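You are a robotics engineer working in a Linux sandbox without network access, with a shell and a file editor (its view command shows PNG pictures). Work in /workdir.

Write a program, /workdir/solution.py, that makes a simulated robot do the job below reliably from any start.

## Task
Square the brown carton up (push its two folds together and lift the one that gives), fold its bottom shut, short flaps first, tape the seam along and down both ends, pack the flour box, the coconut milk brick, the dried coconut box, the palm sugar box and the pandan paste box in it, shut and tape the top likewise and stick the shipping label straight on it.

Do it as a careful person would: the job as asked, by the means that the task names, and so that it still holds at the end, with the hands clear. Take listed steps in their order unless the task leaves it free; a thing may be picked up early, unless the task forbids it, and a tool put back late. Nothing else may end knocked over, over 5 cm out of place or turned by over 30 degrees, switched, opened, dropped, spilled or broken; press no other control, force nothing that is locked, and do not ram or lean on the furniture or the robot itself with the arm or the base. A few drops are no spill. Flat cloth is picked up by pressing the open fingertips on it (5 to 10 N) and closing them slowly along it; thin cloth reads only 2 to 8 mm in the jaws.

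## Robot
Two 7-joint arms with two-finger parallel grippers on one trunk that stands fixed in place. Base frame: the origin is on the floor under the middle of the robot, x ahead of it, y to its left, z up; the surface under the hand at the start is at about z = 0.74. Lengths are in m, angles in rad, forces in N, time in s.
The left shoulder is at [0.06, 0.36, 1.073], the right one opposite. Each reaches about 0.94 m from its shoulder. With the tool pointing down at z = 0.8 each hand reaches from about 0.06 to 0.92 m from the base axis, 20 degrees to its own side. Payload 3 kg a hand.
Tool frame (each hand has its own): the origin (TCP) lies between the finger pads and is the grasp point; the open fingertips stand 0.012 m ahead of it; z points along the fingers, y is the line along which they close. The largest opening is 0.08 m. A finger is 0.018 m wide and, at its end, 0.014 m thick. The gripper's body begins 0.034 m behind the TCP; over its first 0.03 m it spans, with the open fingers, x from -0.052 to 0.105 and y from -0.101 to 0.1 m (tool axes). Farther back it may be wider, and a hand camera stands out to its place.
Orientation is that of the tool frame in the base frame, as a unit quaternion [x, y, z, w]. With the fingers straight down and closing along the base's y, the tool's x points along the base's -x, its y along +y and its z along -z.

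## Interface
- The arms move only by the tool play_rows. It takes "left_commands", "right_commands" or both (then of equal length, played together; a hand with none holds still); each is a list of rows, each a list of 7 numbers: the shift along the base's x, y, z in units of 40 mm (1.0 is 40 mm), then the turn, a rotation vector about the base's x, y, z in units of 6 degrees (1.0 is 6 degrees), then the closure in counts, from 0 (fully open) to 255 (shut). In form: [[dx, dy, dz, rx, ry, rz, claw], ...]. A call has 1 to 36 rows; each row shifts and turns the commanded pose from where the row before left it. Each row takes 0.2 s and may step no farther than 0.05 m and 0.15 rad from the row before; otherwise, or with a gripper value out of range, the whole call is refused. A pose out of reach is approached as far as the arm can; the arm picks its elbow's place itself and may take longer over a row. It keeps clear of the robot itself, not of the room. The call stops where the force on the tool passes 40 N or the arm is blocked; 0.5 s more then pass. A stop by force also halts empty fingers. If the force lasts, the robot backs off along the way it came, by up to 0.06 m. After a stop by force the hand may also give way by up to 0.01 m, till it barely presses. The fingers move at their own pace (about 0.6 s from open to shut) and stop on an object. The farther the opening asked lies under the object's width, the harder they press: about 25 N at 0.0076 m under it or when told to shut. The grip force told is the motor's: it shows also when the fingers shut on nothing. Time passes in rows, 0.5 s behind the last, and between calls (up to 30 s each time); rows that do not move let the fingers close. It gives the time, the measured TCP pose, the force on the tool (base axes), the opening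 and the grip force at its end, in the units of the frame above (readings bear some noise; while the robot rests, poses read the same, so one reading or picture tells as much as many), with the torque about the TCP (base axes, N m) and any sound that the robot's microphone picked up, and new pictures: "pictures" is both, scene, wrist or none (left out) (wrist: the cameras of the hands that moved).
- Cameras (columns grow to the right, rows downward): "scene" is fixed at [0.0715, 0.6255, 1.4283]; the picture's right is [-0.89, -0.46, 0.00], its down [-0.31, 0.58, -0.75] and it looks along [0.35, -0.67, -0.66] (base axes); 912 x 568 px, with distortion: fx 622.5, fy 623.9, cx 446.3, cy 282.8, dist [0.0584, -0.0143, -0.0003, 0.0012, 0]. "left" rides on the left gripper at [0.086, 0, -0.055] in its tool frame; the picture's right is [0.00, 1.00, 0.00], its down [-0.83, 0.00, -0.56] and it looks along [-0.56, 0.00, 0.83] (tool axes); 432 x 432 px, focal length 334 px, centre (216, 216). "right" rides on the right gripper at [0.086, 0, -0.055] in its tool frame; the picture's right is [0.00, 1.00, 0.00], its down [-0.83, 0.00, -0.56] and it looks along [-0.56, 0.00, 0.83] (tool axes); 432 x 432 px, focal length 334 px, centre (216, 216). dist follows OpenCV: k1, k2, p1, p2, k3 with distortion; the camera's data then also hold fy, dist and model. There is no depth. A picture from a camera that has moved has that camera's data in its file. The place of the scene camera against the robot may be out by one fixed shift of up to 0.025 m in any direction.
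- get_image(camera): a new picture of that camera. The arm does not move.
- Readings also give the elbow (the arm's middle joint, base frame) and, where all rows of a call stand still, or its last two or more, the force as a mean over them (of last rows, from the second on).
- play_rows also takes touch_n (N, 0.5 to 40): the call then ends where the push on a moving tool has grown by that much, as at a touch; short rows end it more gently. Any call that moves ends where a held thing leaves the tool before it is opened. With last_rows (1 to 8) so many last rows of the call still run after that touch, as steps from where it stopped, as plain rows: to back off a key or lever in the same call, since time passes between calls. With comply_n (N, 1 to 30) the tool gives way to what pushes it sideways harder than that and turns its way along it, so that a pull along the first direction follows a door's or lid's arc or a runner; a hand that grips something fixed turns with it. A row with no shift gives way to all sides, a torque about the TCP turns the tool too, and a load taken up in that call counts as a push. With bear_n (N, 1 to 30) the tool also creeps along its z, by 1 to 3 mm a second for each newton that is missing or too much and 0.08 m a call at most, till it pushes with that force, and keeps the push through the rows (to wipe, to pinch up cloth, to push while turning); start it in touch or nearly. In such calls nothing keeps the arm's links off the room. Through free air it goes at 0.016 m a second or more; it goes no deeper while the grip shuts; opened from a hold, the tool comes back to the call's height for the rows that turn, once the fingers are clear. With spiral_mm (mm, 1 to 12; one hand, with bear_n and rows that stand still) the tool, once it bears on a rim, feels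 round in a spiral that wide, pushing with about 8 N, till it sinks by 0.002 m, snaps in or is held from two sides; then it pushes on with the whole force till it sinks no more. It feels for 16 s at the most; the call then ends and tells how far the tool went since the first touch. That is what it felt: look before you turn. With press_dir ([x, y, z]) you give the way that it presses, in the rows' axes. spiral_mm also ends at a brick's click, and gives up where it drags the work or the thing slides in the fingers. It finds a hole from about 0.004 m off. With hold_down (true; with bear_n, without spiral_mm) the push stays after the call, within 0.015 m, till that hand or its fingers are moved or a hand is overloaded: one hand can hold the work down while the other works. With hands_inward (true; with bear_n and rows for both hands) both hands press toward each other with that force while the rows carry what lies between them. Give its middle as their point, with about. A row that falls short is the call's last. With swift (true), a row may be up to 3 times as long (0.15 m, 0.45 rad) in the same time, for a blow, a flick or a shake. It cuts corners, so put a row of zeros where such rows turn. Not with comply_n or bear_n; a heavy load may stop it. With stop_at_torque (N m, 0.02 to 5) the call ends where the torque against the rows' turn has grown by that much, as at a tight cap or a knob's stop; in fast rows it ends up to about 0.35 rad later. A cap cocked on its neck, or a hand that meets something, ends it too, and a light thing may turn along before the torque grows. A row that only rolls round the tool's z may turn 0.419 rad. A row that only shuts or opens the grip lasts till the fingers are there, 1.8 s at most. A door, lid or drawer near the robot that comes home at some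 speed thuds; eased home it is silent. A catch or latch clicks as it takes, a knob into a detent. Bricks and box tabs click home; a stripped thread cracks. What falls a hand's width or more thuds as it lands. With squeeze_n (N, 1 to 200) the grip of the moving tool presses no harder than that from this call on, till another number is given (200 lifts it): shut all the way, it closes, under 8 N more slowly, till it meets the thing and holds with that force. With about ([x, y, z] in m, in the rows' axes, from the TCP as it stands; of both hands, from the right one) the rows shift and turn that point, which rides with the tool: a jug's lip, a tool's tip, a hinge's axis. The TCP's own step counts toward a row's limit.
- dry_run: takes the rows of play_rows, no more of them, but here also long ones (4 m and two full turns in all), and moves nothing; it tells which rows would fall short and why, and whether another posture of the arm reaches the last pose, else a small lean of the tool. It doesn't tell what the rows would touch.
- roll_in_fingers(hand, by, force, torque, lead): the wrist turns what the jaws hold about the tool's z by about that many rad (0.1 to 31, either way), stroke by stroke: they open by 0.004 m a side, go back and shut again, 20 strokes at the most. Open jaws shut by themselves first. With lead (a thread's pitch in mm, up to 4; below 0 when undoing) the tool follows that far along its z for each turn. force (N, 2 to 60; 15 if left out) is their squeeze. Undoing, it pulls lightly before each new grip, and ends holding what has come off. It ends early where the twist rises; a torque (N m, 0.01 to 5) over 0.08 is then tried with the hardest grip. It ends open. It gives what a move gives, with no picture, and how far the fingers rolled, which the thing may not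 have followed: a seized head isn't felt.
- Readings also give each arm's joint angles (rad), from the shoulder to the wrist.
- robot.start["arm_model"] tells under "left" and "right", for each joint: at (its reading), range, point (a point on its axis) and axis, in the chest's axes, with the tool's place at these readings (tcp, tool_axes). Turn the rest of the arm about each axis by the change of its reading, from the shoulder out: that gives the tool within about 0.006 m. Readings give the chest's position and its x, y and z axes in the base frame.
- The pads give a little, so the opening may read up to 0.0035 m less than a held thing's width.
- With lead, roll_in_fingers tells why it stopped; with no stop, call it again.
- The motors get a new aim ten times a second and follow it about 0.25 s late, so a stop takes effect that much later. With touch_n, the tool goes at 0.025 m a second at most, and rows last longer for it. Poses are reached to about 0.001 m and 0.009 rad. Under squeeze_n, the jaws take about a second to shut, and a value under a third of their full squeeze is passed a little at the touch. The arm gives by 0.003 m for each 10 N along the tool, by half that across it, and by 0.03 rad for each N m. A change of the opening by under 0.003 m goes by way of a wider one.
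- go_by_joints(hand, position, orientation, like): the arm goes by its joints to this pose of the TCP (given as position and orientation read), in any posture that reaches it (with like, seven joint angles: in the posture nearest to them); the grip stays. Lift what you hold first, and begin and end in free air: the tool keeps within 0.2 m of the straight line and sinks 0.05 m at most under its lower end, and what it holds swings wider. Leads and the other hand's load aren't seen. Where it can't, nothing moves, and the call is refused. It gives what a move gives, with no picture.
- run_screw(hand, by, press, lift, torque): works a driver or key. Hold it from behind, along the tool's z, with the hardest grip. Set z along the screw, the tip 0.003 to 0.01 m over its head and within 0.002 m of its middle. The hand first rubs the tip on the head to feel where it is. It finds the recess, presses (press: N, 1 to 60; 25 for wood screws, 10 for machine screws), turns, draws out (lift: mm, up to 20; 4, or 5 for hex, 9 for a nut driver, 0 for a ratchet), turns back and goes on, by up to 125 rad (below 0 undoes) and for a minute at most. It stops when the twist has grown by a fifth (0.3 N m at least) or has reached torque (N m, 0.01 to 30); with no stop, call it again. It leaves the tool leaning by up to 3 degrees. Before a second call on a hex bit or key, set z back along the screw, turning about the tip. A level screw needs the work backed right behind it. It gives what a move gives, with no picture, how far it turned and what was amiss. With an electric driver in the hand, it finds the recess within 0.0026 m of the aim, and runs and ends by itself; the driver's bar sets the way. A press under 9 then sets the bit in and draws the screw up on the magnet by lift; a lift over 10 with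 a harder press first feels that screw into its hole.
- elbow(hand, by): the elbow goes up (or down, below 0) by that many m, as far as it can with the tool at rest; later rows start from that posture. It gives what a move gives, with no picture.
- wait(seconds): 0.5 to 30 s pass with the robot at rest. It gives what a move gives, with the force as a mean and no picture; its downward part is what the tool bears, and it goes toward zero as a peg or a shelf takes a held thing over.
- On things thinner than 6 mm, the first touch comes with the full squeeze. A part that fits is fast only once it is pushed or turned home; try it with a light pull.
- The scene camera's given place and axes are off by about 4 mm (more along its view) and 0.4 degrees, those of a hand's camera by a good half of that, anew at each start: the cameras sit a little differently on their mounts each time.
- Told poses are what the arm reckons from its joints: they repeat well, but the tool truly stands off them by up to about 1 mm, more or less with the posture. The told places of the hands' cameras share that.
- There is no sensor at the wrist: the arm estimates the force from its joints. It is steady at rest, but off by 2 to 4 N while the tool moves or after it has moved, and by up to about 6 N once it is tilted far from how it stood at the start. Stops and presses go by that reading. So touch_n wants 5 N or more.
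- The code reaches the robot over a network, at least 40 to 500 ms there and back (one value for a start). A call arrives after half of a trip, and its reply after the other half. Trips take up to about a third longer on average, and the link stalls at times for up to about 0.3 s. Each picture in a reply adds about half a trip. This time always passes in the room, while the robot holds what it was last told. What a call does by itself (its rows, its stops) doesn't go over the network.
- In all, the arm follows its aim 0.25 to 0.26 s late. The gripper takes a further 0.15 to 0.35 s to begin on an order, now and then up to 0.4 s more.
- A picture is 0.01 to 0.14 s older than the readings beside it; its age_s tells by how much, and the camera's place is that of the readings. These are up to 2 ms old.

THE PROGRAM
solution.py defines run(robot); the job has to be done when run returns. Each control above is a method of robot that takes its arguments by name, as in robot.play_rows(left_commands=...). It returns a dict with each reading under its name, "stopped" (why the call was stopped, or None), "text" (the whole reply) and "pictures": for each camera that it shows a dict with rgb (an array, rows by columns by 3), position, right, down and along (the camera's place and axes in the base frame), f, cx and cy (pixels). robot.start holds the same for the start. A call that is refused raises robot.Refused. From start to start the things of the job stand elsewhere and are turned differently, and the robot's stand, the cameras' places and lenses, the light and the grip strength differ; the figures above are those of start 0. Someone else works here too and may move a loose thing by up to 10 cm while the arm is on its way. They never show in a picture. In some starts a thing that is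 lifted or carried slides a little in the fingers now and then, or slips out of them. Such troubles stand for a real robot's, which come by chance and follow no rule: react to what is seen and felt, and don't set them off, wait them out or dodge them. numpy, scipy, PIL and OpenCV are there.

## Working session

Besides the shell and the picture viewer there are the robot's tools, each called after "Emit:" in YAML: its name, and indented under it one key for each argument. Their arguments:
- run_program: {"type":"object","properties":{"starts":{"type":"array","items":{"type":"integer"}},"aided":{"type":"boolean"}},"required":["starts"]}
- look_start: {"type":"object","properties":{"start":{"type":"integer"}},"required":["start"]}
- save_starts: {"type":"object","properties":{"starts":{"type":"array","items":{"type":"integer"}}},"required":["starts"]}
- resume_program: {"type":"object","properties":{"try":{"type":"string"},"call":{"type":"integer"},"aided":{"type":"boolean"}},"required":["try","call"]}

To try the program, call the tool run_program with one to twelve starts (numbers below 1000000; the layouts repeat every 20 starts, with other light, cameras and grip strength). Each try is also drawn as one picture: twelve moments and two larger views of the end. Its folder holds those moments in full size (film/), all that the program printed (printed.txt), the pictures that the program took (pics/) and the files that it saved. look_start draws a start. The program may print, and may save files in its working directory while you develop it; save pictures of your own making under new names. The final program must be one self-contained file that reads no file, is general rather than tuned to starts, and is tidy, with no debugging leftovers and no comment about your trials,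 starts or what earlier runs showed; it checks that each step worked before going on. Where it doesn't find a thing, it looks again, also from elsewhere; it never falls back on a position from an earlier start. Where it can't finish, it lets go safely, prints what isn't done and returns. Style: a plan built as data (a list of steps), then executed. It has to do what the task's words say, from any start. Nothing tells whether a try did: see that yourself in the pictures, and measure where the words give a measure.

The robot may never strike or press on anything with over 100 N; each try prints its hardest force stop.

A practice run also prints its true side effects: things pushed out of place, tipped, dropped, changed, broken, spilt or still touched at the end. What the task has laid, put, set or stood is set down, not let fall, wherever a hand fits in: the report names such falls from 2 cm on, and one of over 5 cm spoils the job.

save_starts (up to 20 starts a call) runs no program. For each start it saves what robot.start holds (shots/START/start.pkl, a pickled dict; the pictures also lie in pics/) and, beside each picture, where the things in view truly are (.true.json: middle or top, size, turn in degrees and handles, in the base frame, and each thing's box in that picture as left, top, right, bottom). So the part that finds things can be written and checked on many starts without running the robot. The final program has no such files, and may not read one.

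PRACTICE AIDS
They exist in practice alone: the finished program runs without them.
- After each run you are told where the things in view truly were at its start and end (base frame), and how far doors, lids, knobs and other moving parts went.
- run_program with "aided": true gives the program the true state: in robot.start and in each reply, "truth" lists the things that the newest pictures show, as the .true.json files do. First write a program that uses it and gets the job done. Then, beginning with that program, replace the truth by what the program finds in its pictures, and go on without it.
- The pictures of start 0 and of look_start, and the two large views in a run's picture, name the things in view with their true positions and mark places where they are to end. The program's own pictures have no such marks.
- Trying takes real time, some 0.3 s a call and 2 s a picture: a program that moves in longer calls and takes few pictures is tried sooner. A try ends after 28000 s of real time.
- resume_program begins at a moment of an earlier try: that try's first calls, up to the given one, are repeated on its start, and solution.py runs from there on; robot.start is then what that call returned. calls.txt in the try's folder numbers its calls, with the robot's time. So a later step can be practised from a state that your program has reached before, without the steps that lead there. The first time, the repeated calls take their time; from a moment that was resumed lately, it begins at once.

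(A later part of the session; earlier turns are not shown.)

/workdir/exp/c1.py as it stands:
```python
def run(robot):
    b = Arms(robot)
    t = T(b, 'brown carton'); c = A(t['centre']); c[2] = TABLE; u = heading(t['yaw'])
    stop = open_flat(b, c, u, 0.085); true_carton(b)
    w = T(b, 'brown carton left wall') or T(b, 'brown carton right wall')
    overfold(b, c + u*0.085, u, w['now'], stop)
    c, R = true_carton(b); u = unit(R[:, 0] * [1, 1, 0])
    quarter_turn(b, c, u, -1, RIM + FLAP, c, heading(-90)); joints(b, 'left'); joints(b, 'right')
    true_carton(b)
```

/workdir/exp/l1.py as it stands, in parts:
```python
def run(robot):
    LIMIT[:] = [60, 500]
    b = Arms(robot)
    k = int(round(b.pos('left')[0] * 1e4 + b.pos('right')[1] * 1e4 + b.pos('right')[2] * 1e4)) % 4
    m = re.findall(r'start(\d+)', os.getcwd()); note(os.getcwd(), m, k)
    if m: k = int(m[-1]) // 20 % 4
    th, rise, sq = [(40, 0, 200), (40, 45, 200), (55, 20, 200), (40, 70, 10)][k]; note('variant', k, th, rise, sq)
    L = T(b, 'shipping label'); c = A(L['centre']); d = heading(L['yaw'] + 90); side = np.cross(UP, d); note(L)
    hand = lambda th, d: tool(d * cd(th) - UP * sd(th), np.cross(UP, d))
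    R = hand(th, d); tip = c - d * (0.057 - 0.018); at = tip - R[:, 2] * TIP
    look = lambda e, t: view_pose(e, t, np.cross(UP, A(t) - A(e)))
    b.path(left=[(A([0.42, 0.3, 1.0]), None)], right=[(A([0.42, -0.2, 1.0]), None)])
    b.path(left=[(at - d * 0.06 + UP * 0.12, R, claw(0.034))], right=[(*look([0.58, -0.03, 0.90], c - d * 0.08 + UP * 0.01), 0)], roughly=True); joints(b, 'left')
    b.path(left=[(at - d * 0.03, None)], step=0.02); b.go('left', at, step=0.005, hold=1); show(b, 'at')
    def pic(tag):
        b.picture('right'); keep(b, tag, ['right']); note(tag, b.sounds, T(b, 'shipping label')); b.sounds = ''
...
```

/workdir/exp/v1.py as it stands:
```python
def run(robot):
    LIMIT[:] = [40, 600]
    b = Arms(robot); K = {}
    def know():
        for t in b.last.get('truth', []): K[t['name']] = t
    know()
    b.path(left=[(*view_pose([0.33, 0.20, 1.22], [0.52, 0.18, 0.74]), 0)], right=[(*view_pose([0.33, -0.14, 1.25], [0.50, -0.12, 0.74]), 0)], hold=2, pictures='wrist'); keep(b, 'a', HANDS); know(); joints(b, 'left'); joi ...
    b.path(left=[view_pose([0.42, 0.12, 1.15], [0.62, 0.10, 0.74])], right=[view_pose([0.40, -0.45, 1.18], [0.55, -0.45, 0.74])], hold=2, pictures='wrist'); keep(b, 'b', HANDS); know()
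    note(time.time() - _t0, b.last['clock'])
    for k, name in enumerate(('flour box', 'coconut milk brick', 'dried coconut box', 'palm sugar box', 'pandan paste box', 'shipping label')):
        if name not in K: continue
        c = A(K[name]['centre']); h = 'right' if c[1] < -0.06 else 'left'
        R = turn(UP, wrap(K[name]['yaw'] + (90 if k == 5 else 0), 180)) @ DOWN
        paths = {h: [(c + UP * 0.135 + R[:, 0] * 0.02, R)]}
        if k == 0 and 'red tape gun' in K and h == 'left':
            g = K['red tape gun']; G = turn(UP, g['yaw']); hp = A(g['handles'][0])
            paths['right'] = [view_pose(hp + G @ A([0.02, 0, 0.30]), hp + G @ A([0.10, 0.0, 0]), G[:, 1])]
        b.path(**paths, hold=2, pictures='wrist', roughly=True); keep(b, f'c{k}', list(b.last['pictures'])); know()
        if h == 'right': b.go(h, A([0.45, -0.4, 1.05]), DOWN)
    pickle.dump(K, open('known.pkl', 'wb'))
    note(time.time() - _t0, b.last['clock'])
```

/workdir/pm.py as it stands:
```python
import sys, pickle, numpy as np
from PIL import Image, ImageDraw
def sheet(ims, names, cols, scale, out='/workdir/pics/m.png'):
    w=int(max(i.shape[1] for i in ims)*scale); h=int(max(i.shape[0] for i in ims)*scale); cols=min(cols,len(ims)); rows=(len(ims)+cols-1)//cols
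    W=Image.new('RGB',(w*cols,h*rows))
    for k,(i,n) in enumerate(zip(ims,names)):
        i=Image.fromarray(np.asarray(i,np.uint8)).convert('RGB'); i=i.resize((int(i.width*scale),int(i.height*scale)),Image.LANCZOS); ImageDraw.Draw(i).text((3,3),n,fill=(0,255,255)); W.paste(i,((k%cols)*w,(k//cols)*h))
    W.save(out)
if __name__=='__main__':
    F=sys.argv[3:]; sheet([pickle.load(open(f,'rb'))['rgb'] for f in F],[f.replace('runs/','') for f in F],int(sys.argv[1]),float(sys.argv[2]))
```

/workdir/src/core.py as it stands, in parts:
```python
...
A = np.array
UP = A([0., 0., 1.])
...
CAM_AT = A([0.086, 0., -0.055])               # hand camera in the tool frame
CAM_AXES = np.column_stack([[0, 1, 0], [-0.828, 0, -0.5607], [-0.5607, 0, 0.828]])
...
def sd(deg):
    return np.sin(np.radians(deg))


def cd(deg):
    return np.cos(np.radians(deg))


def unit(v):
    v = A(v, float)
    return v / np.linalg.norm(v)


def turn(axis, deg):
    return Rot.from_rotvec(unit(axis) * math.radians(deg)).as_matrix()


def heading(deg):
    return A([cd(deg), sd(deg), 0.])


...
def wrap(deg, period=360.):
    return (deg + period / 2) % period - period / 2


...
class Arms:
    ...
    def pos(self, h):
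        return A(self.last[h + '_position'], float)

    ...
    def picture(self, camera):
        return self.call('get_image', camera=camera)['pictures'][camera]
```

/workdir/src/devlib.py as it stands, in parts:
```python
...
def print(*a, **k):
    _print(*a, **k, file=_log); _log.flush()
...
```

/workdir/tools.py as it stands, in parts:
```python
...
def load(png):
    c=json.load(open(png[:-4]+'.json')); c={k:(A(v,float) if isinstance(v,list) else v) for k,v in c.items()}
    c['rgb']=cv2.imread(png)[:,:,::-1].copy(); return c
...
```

View /workdir/pics/m.png

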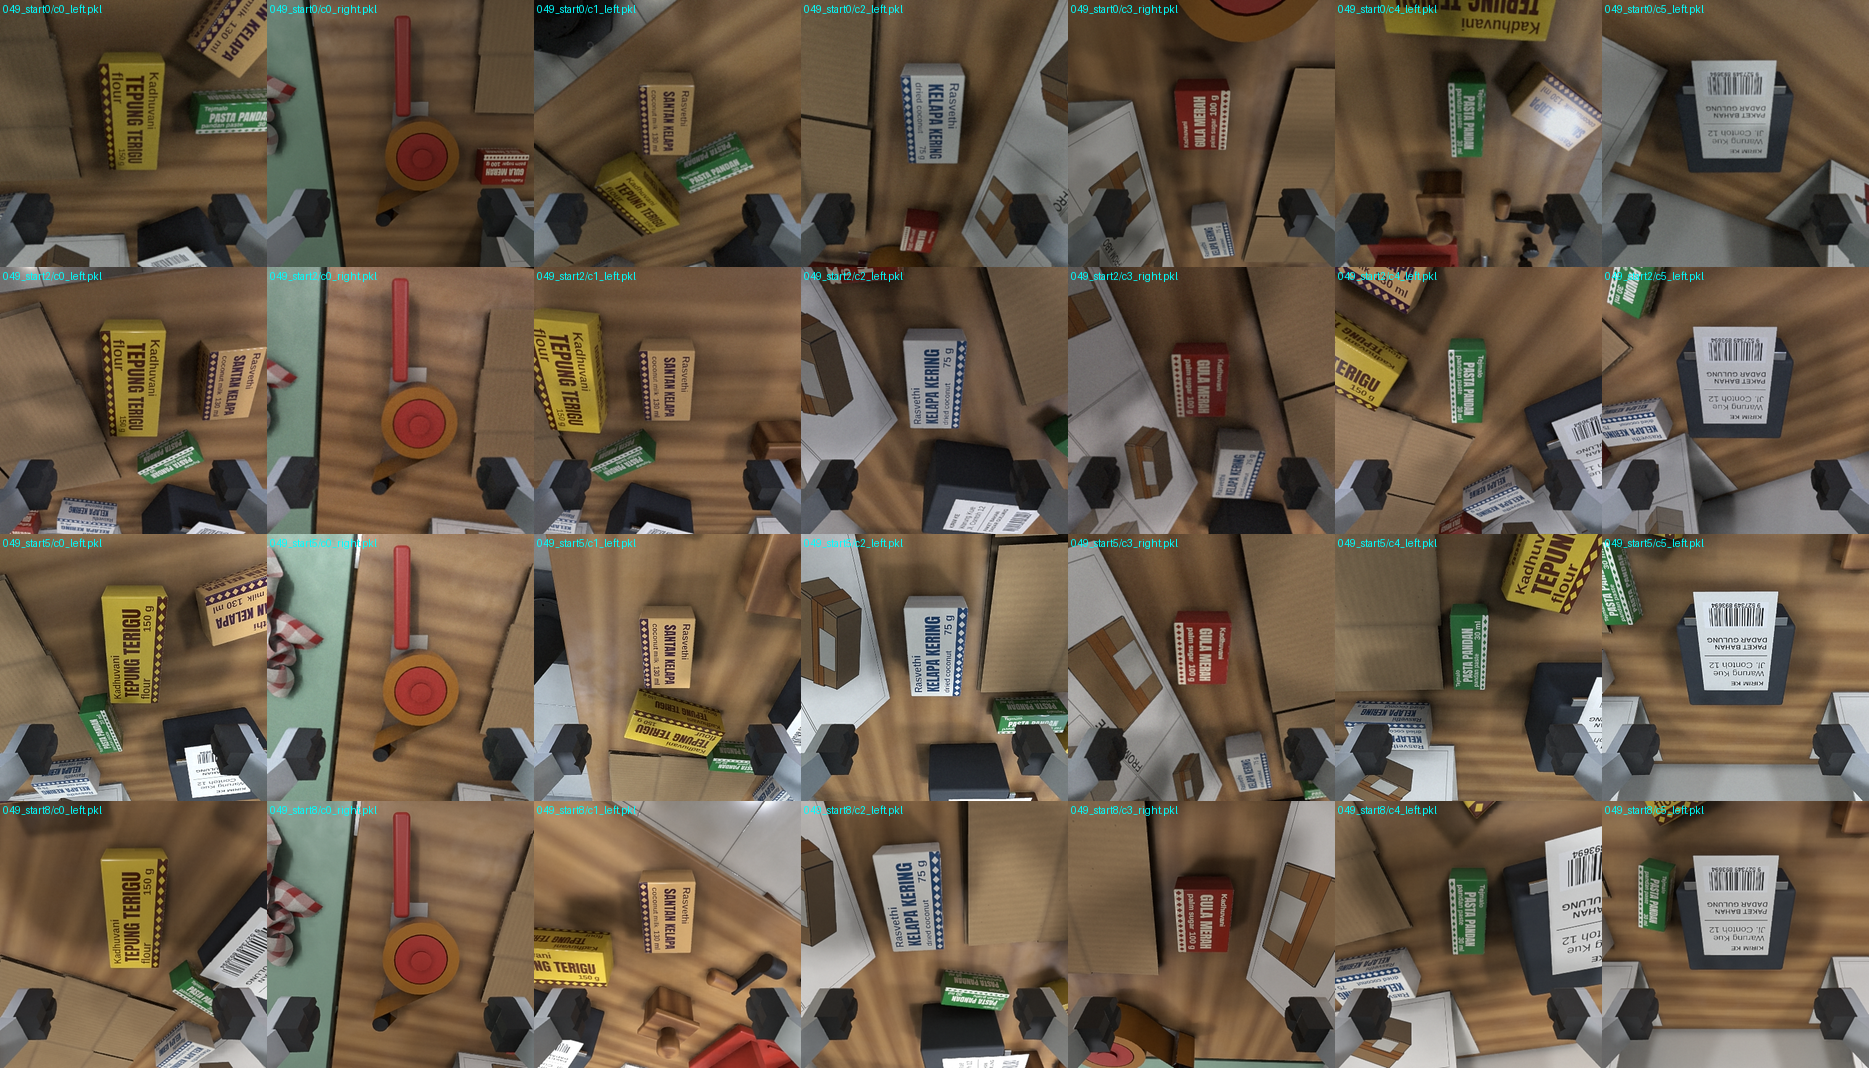

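```bash
cd /workdir; cat > src/consts.py <<'E'


TABLE = 0.74
LENGTH, WIDTH, BOARD = 0.24, 0.17, 0.0035     # carton: hinge to hinge, and its board
FLAP = 0.086
RIM = 0.051                                   # hinges of the long flaps from the carton's middle
SHORT_RIM = 0.047                             # hinges of the short flaps
BOXES = {'flour box': (0.12, 0.055, 0.04), 'coconut milk brick': (0.08, 0.05, 0.036), 'dried coconut box': (0.10, 0.055, 0.038),
         'palm sugar box': (0.07, 0.052, 0.034), 'pandan paste box': (0.085, 0.034, 0.034)}
LABEL, FEEDER = (0.114, 0.076), (0.118, 0.12, 0.075)
FEEDER_BEHIND = 0.0255                        # the feeder's middle from the label's
GUN_LEVEL = 0.029                             # the gun's middle plane over the table
ROLL, ROLLER = A([0.131, 0.025, 0.]), A([0.235, -0.034, 0.])   # from the handle's middle: x to the head, z up as it lies
ROLL_RADIUS, ROLLER_RADIUS = 0.055, 0.012
E
cat > src/vision.py <<'E'


def blur(image, sigma):
    return cv2.GaussianBlur(image, (0, 0), sigma)


def ramp(x, zero, one):
    return np.clip((x - zero) / (one - zero), 0, 1)


class View:
    """A hand camera's picture as maps of edge direction and of colour, taken relative to the table's brown."""

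    def __init__(self, picture):
        self.eye = A(picture['position'], float)
        self.axes = A([picture[k] for k in ('right', 'down', 'along')], float)
        self.f, self.centre = picture['f'], A([picture['cx'], picture['cy']]) - 0.5
        rgb = np.asarray(picture['rgb'], np.float32) + 4
        self.clear = np.ones(rgb.shape[:2], np.float32)
        self.clear[298:, :108] = self.clear[298:, 324:] = 0          # the open fingers
        log = np.log(blur(rgb, 1.0))
        light, red, yellow = log.mean(2), log[..., 0] - log[..., 1], log[..., 1] - log[..., 2]
        cos = sin = energy = 0
        for channel in (light, 2 * red, 2 * yellow):
            fine = channel - blur(channel, 3.5)
            dx, dy = (cv2.Sobel(fine, -1, *order, scale=0.125) for order in ((1, 0), (0, 1)))
            cos, sin, energy = cos + dx * dx - dy * dy, sin + 2 * dx * dy, energy + dx * dx + dy * dy
        self.edges = np.dstack([cos, sin]) / (energy + 0.016 ** 2)[..., None] * self.clear[..., None]
        self.edges -= blur(self.edges, 7)
        brown = (red > 0.1) & (red < 0.6) & (yellow > 0.15) & (yellow < 0.6) & (light > 3.4)
        if brown.sum() < 500:
            brown[:] = True
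        light, red, yellow = (blur(m - np.median(m[brown]), 1.0) for m in (light, red, yellow))
        grain = np.abs(log.mean(2) - blur(log.mean(2), 2.5))
        printed = ramp(blur(grain, 3.0), 0.02, 0.05)
        grey = ramp(red, -0.12, -0.2) * ramp(yellow, -0.16, -0.26)
        wood = ramp(np.hypot(red, yellow), 0.2, 0.1)
        scarlet = ramp(red, 0.08, 0.25) * ramp(yellow, 0.15, 0.02)
        blue = ramp(yellow, -0.4, -0.5) * ramp(red, -0.3, -0.38) * ramp(light, -0.6, -0.3)
        self.colours = {
            'flour box': ramp(yellow, 0.2, 0.4) * ramp(red, 0.1, 0.02),
            'coconut milk brick': ramp(np.hypot(red - 0.03, yellow + 0.03), 0.25, 0.15) * printed * ramp(blur(light, 3), -0.3, 0),
            'dried coconut box': grey * ramp(light, -0.5, -0.2) * ramp(blur(blue, 4), 0.0, 0.1),
            'palm sugar box': ramp(blur(scarlet, 2), 0.1, 0.5) * printed,
            'pandan paste box': ramp(blur(ramp(red, -0.35, -0.5) * ramp(yellow, -0.25, -0.12), 2), 0.1, 0.5) * printed,
            'label': grey * ramp(light, -0.1, 0.25), 'feeder': grey * ramp(light, -0.1, -0.4),
            'red': scarlet * (1 - printed), 'orange': ramp(red, 0.05, 0.15) * ramp(yellow, 0.1, 0.25), 'brown': 1 - grey, 'wood': wood}

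    def project(self, points):
        local = (points - self.eye) @ self.axes.T
        return self.centre + self.f * local[..., :2] / np.maximum(local[..., 2:], 0.01)

    def read(self, image, points):
        """The image's values where these points (rows by columns by 3) fall; zero outside the picture."""
        return cv2.remap(image, self.project(points).astype(np.float32), None, cv2.INTER_LINEAR)


class Shape:
    """What a thing looks like in its own frame: edges, panels that may hide them, and patches of colour."""

    def __init__(self, spacing):
        self.spacing, self.points, self.directions, self.panels, self.patches = spacing, [], [], [], []

    def line(self, p, q):
        p, q = A(p, float), A(q, float)
        n = max(1, round(np.linalg.norm(q - p) / self.spacing))
        self.points += [p + (q - p) * (i + 0.5) / n for i in range(n)]
        self.directions += [unit(q - p)] * n

    def outline(self, corners):
        for p, q in zip(corners, [*corners[1:], corners[0]]):
            self.line(p, q)

    def panel(self, corner, e1, e2, sides='0123'):
        self.panels.append((corner, e1, e2))
        corners = [corner, corner + e1, corner + e1 + e2, corner + e2]
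        for k in map(int, sides):
            self.line(corners[k], corners[(k + 1) % 4])

    def block(self, centre, size):
        x, y, z = np.diag(size)
        low = A(centre) - A(size) / 2
        self.panel(low + z, x, y)
        for corner, along in ((low, x), (low + x, y), (low + x + y, -x), (low + y, -y)):
            self.panel(corner, along, z, '01')

    def patch(self, colour, points, weight):
        self.patches.append((colour, A(points, float), weight))

    def in_sight(self, eye):
        rays = A(self.points) - eye
        seen = np.ones(len(rays), bool)
        for corner, e1, e2 in self.panels:
            back = np.linalg.inv(np.column_stack([e1, e2, unit(np.cross(e1, e2))]))
            start, step = back @ (eye - corner), rays @ back.T
            k = -start[2] / np.where(np.abs(step[:, 2]) < 1e-9, 1e-9, step[:, 2])
            hit = start[:2] + k[:, None] * step[:, :2]
            seen &= ~((k > 0) & ((1 - k) * np.linalg.norm(rays, axis=1) > 0.005) & (np.abs(hit - 0.5) < 0.5).all(1))
        return seen


def ring(centre, radius, n=16):
    return [A(centre) + radius * heading(360 * k / n) for k in range(n)]


def rectangle(centre, length, width):
    return [A(centre) + A([x * length, y * width, 0]) / 2 for x, y in ((-1, -1), (1, -1), (1, 1), (-1, 1))]


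def spread(centre, length, width, rim=False):
    """Points over a level rectangle, or along its rim."""
    xs, ys = (np.linspace(-1, 1, max(2, round(side / 0.012) + 1)) for side in (length, width))
    return [A(centre) + A([x * length, y * width, 0]) / 2 for x in xs for y in ys if not rim or max(abs(x), abs(y)) == 1]


def likeness(views, shape, place, shifts, yaws, soften):
    """How well the shape matches the views at place (x, y, z, yaw), for each further yaw and shift."""
    scores = np.zeros((len(yaws), len(shifts)))
    for view in views:
        edges = blur(view.edges, soften) * soften if soften > 1 else view.edges
        colours = [blur(view.colours[colour] * view.clear, soften) for colour, _, _ in shape.patches]
        for row, yaw in zip(scores, yaws):
            R, at = turn(UP, place[3] + yaw), A(place[:3]) + shifts[:, None]
            seen = shape.in_sight((view.eye - place[:3]) @ R)
            points = A(shape.points)[seen] @ R.T
            run = view.project(points + place[:3] + A(shape.directions)[seen] @ R.T * 0.001) - view.project(points + place[:3])
            twice = 2 * np.arctan2(run[:, 1], run[:, 0])
            weights = -np.column_stack([np.cos(twice), np.sin(twice)]) / len(points)
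            row += view.read(edges, at + points).reshape(len(shifts), -1) @ weights.ravel()
            for image, (_, spots, weight) in zip(colours, shape.patches):
                row += weight * view.read(image, at + spots @ R.T).mean(1)
    return scores / len(views)


def fit(views, shape, place, reach, swing, step=0.005, starts=3):
    """The best place within reach (m) and swing (degrees) of the given one, and its score."""
    arm = np.linalg.norm(A(shape.points)[:, :2], axis=1).max()

    def search(place, reach, swing, step):
        offsets = np.arange(-round(reach / step), round(reach / step) + 1) * step
        shifts = A([(x, y, 0) for x in offsets for y in offsets])
        yaws = np.linspace(-swing, swing, 2 * round(math.radians(swing) * arm / step / 1.5) + 1)
        scores = likeness(views, shape, place, shifts, yaws, max(step / 0.002, 0.5))
        return [(scores[k, i], A(place) + [*shifts[i], yaws[k]]) for i, k in enumerate(scores.argmax(0))]

    rough, results = search(A(place, float), reach, swing, step), []
    while rough and len(results) < starts:
        first = place = max(rough, key=lambda r: r[0])[1]
        rough = [r for r in rough if np.linalg.norm(r[1][:2] - first[:2]) > 1.5 * step]
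        for fine in (step / 2.5, step / 6, 0.0004):
            score, place = max(search(place, 3 * fine, min(swing, math.degrees(4.5 * fine / arm)), fine), key=lambda r: r[0])
        results.append((score, place))
    return max(results, key=lambda r: r[0])[::-1]


def box_shape(name):
    length, width, height = BOXES[name]
    shape = Shape(0.004)
    shape.block(UP * height / 2, BOXES[name])
    shape.patch(name, spread(UP * height, length - 0.008, width - 0.008), 0.6)
    shape.patch(name, spread(UP * height / 2, length + 0.03, width + 0.03, rim=True), -0.4)
    return shape


def label_shape():
    """x runs from the label's free end into its feeder."""
    shape, top = Shape(0.004), UP * FEEDER[2]
    shape.outline(rectangle(top, *LABEL))
    shape.patch('label', spread(top, LABEL[0] - 0.01, LABEL[1] - 0.01), 0.4)
    shape.patch('feeder', [top + A([x, y, 0]) for x in (-0.01, 0.015, 0.04, 0.068) for y in (-0.048, 0.048)] + [top + A([0.068, 0, 0])], 0.6)
    return shape


def gun_shape():
    shape, handle, roll = Shape(0.005), A([0.0025, 0, GUN_LEVEL + 0.008]), ROLL + UP * 0.056
    shape.outline(rectangle(handle, 0.125, 0.022))
    shape.outline(ring(roll, ROLL_RADIUS, 60))
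    shape.outline(ring(roll, 0.037, 44))
    shape.outline(ring(ROLLER + UP * 0.056, ROLLER_RADIUS, 14))
    shape.patch('red', spread(handle, 0.11, 0.008) + ring(roll, 0.025), 0.6)
    shape.patch('orange', ring(roll, 0.046), 0.4)
    return shape


def carton_shape(roll=90, shear=90, flaps=((0, 0), (0, 0))):
    """x runs along its length. roll: 90 top up, -90 bottom up, 0 on its side with the top toward +y.
    flaps: how far the (short, long) flaps of the bottom and of the top are folded; None leaves them out."""
    shape, R = Shape(0.006), turn([1, 0, 0], roll)
    base, side, high = A([LENGTH, 0, 0]), WIDTH * A([cd(shear), 0, sd(shear)]), A([0, 1., 0])
    lowest = -1 if roll > 0 else 1
    stand = (RIM + (BOARD if flaps[roll < 0][1] > 45 else FLAP)) if roll else BOARD / 2 + WIDTH / 2 * (shear == 90)
    origin = -base / 2 - side / 2 * (shear == 90)
    for corner, run, long in ((origin, base, 1), (origin + base, side, 0), (origin + base + side, -base, 1), (origin + side, -side, 0)):
        along = unit(run)
        inward, rim = np.cross(along, high), (SHORT_RIM, RIM)[long]
        corner = corner - inward * BOARD / 2
        panels = [(corner - high * RIM, run, high * 2 * RIM, '13')]
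        for end, angles in zip((-1, 1), flaps):
            if angles[long] is not None and (long or angles[1] is None or angles[1] < 80):
                out = high * end * cd(angles[long]) + inward * sd(angles[long])
                panels.append((corner + high * end * rim + along * 0.002, run - along * 0.004, out * FLAP, '123' if angles[long] < 20 else '0123'))
        for p, e1, e2, sides in panels:
            shape.panel(R @ p + UP * stand, R @ e1, R @ e2, sides)
    return shape
E
cat > vt.py <<'E'
import pickle,glob,time,sys,os
src=''.join(open(f'/workdir/src/{n}.py').read() for n in ('core','consts','vision'))
exec(src)
import pm
def pk(f): return pickle.load(open(f,'rb'))
def draw(pic,items,scale=1):
    v=View(pic); im=cv2.resize(np.ascontiguousarray(pic['rgb']),None,fx=scale,fy=scale,interpolation=cv2.INTER_CUBIC)
    for shape,place,col in items:
        R=turn(UP,place[3]); s=shape.in_sight((v.eye-place[:3])@R)
        for u in (v.project(A(shape.points)[s]@R.T+place[:3])+0.5)*scale-0.5:
            if np.abs(u).max()<5000: cv2.circle(im,(int(round(u[0])),int(round(u[1]))),0 if scale<1.5 else 1,col,-1)
    return im
def edgeim(v):
    e=v.edges; h=(np.degrees(np.arctan2(e[...,1],e[...,0]))%360/2).astype(np.uint8); m=np.clip(np.hypot(e[...,0],e[...,1])*300,0,255).astype(np.uint8)
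    return cv2.cvtColor(np.dstack([h,np.full_like(h,200),m]),cv2.COLOR_HSV2RGB)
E
python3 - <<E
exec(open('/workdir/vt.py').read())
ims=[];N=[]
for s in (0,2,8):
    for f in ('a_left','a_right'):
        v=View(pk(f'runs/049_start{s}/{f}.pkl')); C=v.colours
        ims+= [edgeim(v)]
        cols={'flour box':(255,255,0),'coconut milk brick':(255,150,200),'dried coconut box':(0,150,255),'palm sugar box':(255,0,0),'pandan paste box':(0,255,0),'label':(90,90,90),'feeder':(0,0,150),'red':(120,0,60),'orange':(255,120,0)}
        ims+=[np.clip(sum(C[k][...,None]*A(c) for k,c in cols.items()),0,255)]; N+=[f'{s}{f}']*2
pm.sheet(ims,N,4,1.0)
E
```

```text
(no output)
```

View /workdir/pics/m.png

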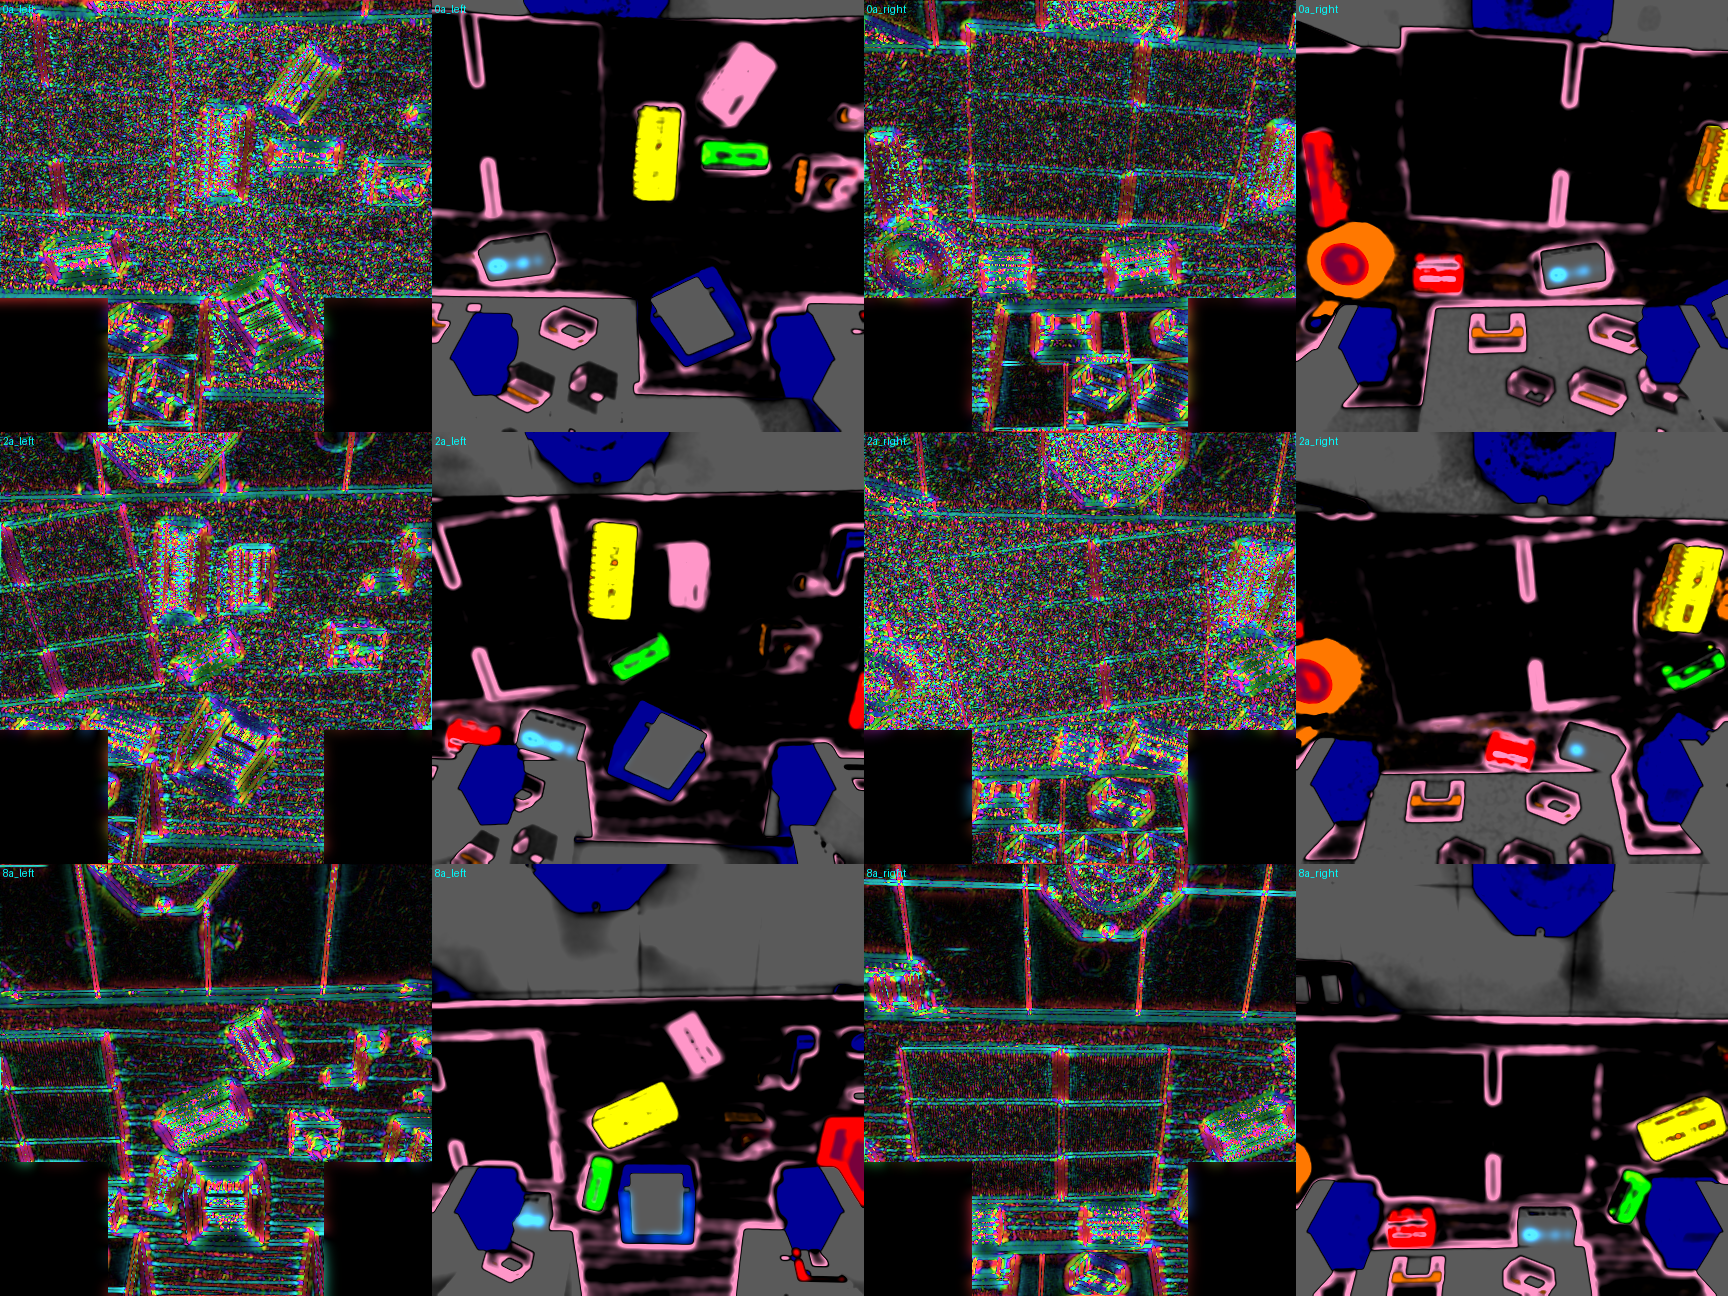

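```bash
cd /workdir; python3 - <<'E'
s=open('src/vision.py').read()
a=s.index("        cos = sin = energy = 0"); b=s.index("        brown = (red")
s=s[:a]+"""        cos = sin = energy = 0
        for channel in (light, blur(1.5 * red, 0.8), blur(1.5 * yellow, 0.8)):
            dx, dy = (cv2.Sobel(channel, -1, *order, scale=0.125) for order in ((1, 0), (0, 1)))
            cos, sin, energy = cos + dx * dx - dy * dy, sin + 2 * dx * dy, energy + dx * dx + dy * dy
        self.edges = np.dstack([cos, sin]) * (0.5 * self.clear / (blur(energy, 3) + 0.012 ** 2))[..., None]
        self.edges -= blur(self.edges, 5)
"""+s[b:]
a=s.index("        light, red, yellow = (blur(m"); b=s.index("        grey = ")
s=s[:a]+"""        grain, tint = light - blur(light, 2.5), red + yellow - blur(red + yellow, 2.5)
        printed = ramp(blur(np.abs(grain), 3), 0.02, 0.05)
        blue_print = ramp(blur(grain * tint, 4) / (blur(grain * grain, 4) + 0.001), 0.03, 0.15)
        light, red, yellow = (blur(m - np.median(m[brown]), 1.0) for m in (light, red, yellow))
"""+s[b:]
s=s.replace("        blue = ramp(yellow, -0.4, -0.5) * ramp(red, -0.3, -0.38) * ramp(light, -0.6, -0.3)\n","")
s=s.replace("grey * ramp(light, -0.5, -0.2) * ramp(blur(blue, 4), 0.0, 0.1)","grey * ramp(blur(light, 2), -0.5, -0.2) * (0.4 * printed + 0.6 * blue_print)")
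open('src/vision.py','w').write(s)
E
cat > vt1.py <<'E'
exec(open('/workdir/vt.py').read())
def flat_shape():
    return carton_shape(0, 2)
ims=[];N=[]
for s in (0,2,5,8):
    K=pk(f'runs/049_start{s}/known.pkl'); P={f:pk(f'runs/049_start{s}/{f}.pkl') for f in ('a_left','a_right','b_left','b_right')}
    t0=time.time(); V={f:View(p) for f,p in P.items()}; items=[]
    def err(name,place,score,dyaw=0,period=180,c=None):
        t=K.get(name)
        if t: 
            c=t['centre'] if c is None else c
            print(f"{s} {name:20s} score {score:.2f} err {(place[0]-c[0])*1000:5.1f} {(place[1]-c[1])*1000:5.1f} {wrap(place[3]-t['yaw']-dyaw,period):5.1f}  t {time.time()-t0:.1f}")
    sh=flat_shape(); pl,sc=fit([V['a_right']],sh,[0.48,-0.03,TABLE,-90],0.16,25,0.006); err('brown carton',pl,sc); items.append((sh,pl,(0,255,255)))
    x0=pl[0]
    for name in BOXES:
        sh=box_shape(name); r=[fit([V[f]],sh,[x0+0.08,V[f].eye[1],TABLE,0],0.27,90,0.009) for f in ('a_left','a_right','b_left')]
        print('     ',[round(q[1],2) for q in r],end=' '); pl,sc=max(r,key=lambda q:q[1]); err(name,pl,sc); items.append((sh,pl,(255,0,255)))
    sh=label_shape(); r=[fit([V[f]],sh,[x0+0.18,0.2,TABLE,0],0.2,90,0.009) for f in ('a_left','b_left')]; print('     ',[round(q[1],2) for q in r],end=' '); pl,sc=max(r,key=lambda q:q[1]); err('shipping label',pl,sc,90,360); items.append((sh,pl,(255,0,0)))
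    sh=gun_shape(); pl,sc=fit([V['b_right']],sh,[x0,-0.45,TABLE,0],0.15,45,0.008); err('red tape gun',pl,sc,0,360,K['red tape gun']['handles'][0] if 'red tape gun' in K else None); items.append((sh,pl,(0,255,0)))
    for f in P: ims.append(draw(P[f],items)); N.append(f'{s}{f}')
    ims[-2]=edgeim(V['a_right'])
pm.sheet(ims,N,4,1.0)
E
timeout 500 python3 - < vt1.py
```

```text
0 brown carton         score 0.59 err  -0.8   2.4   0.2  t 3.0
      [np.float64(1.08), np.float64(0.41), np.float64(0.72)] 0 flour box            score 1.08 err   1.7  -1.6   0.4  t 5.6
      [np.float64(1.13), np.float64(0.58), np.float64(0.38)] 0 coconut milk brick   score 1.13 err   0.9  -1.5  -0.5  t 7.0
      [np.float64(1.03), np.float64(1.12), np.float64(1.1)] 0 dried coconut box    score 1.12 err  -2.9   1.8   0.7  t 9.2
      [np.float64(0.33), np.float64(0.88), np.float64(0.44)] 0 palm sugar box       score 0.88 err  -3.6   4.3  -0.2  t 10.5
      [np.float64(0.7), np.float64(0.34), np.float64(0.67)] 0 pandan paste box     score 0.70 err   2.1  -1.9  -0.5  t 11.7
      [np.float64(1.48), np.float64(1.2)] 0 shipping label       score 1.48 err   1.7  -0.6   0.2  t 12.5
0 red tape gun         score 1.37 err  -4.6   1.9   0.9  t 13.2
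2 brown carton         score 0.36 err  -0.2   0.0   0.3  t 2.9
      [np.float64(1.06), np.float64(1.02), np.float64(0.63)] 2 flour box            score 1.06 err  -0.3   0.9   0.9  t 5.7
      [np.float64(1.08), np.float64(0.73), np.float64(0.84)] 2 coconut milk brick   score 1.08 err  -0.3   0.4   0.3  t 7.3
      [np.float64(0.87), np.float64(0.87), np.float64(1.13)] 2 dried coconut box    score 1.13 err  -0.9   0.3  -0.2  t 9.6
      [np.float64(0.44), np.float64(0.7), np.float64(0.74)] 2 palm sugar box       score 0.74 err  -1.8   0.6   0.4  t 11.0
      [np.float64(0.82), np.float64(0.32), np.float64(0.85)] 2 pandan paste box     score 0.85 err  -0.3  -0.9   0.3  t 12.4
      [np.float64(1.8), np.float64(1.87)] 2 shipping label       score 1.87 err  -1.2  -0.3   0.3  t 13.0
2 red tape gun         score 1.52 err  -2.9   0.6   0.6  t 13.7
5 brown carton         score 0.42 err   2.4   2.8   0.2  t 3.0
      [np.float64(1.02), np.float64(0.33), np.float64(1.07)] 5 flour box            score 1.07 err  -0.4   2.9  -0.2  t 5.7
      [np.float64(1.01), np.float64(0.83), np.float64(0.55)] 5 coconut milk brick   score 1.01 err  -1.1   3.4   0.3  t 7.2
      [np.float64(1.04), np.float64(0.73), np.float64(1.19)] 5 dried coconut box    score 1.19 err  -0.8   5.2  -0.3  t 9.5
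      [np.float64(0.36), np.float64(0.74), np.float64(0.68)] 5 palm sugar box       score 0.74 err  -6.5   2.8   0.0  t 10.9
      [np.float64(1.0), np.float64(0.61), np.float64(1.02)] 5 pandan paste box     score 1.02 err  -0.7   3.5   0.8  t 12.2
      [np.float64(1.69), np.float64(1.21)] 5 shipping label       score 1.69 err  -2.5   4.4   0.5  t 13.0
5 red tape gun         score 1.59 err  -0.1   2.3   0.5  t 13.7
8 brown carton         score 0.36 err   3.8   3.4  -0.8  t 2.9
      [np.float64(1.01), np.float64(0.59), np.float64(1.03)] 8 flour box            score 1.03 err  -4.4   0.7   0.3  t 5.7
      [np.float64(1.24), np.float64(0.69), np.float64(1.01)] 8 coconut milk brick   score 1.24 err  -4.9   1.6   0.1  t 7.4
      [np.float64(0.61), np.float64(1.02), np.float64(0.67)] 8 dried coconut box    score 1.02 err   1.5   0.5   0.5  t 9.7
      [np.float64(0.55), np.float64(0.62), np.float64(0.32)] 8 palm sugar box       score 0.62 err  -3.4  13.4  83.3  t 11.1
      [np.float64(0.98), np.float64(0.4), np.float64(0.97)] 8 pandan paste box     score 0.98 err  -6.8   2.2  -0.2  t 12.4
      [np.float64(1.63), np.float64(1.66)] 8 shipping label       score 1.66 err  -5.0   1.0   0.0  t 13.2
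8 red tape gun         score 1.48 err   0.7  -2.6   1.9  t 13.8
```

View /workdir/pics/m.png

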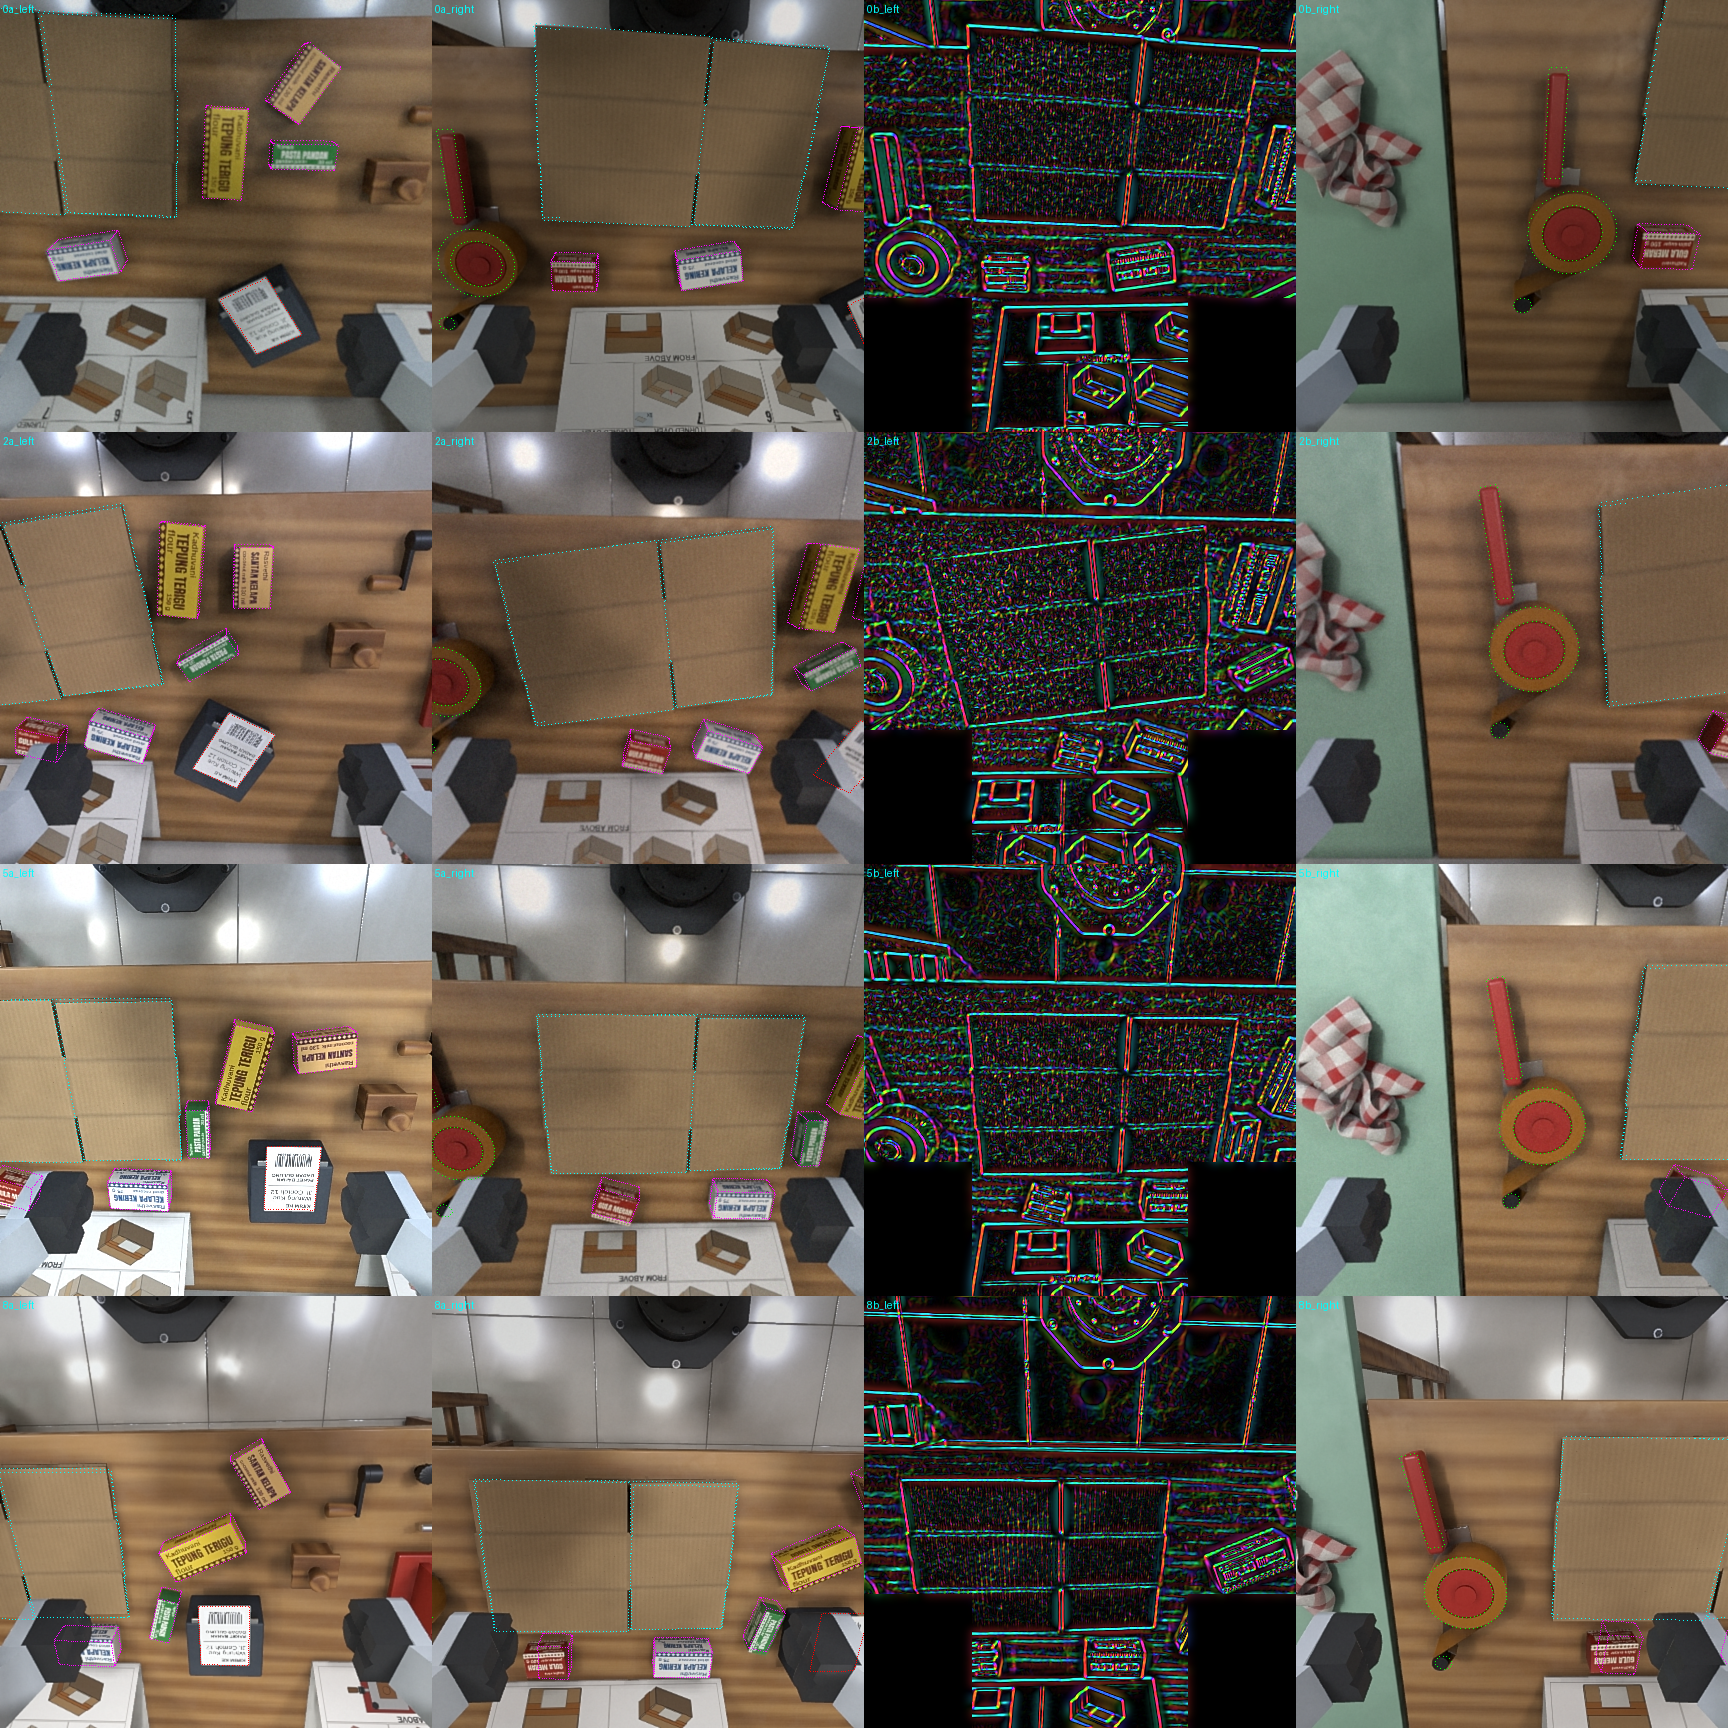

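```bash
cd /workdir; python3 - <<'E'
exec(open('/workdir/vt.py').read())
ims=[]
for s,f in ((0,'b_right'),(5,'a_left'),(8,'a_left'),(8,'b_right')):
    p=pk(f'runs/049_start{s}/{f}.pkl'); im=np.clip(p['rgb'][285:,:125].astype(float)**0.7*6,0,255).astype(np.uint8)
    im=cv2.resize(im,None,fx=4,fy=4,interpolation=cv2.INTER_CUBIC)
    for x in (-.009,.009):
        for y in (-.04,-.054):
            for z in (-.009,.012):
                l=(A([x,y,z])-CAM_AT)@CAM_AXES; u=216+p['f']*l[:2]/l[2]
                cv2.circle(im,(int(u[0]*4),int((u[1]-285)*4)),3,(255,0,0) if z>0 else (0,255,0),-1)
    ims.append(im); print(p['f'],p['cx'],p['cy'],p.keys())
pm.sheet(ims,['']*4,4,1)
E
```

```text
333.7 216.0 216.0 dict_keys(['position', 'right', 'down', 'along', 'f', 'cx', 'cy', 'age_s', 'rgb', 'truth'])
333.7 216.0 216.0 dict_keys(['position', 'right', 'down', 'along', 'f', 'cx', 'cy', 'age_s', 'rgb', 'truth'])
333.7 216.0 216.0 dict_keys(['position', 'right', 'down', 'along', 'f', 'cx', 'cy', 'age_s', 'rgb', 'truth'])
333.7 216.0 216.0 dict_keys(['position', 'right', 'down', 'along', 'f', 'cx', 'cy', 'age_s', 'rgb', 'truth'])
```

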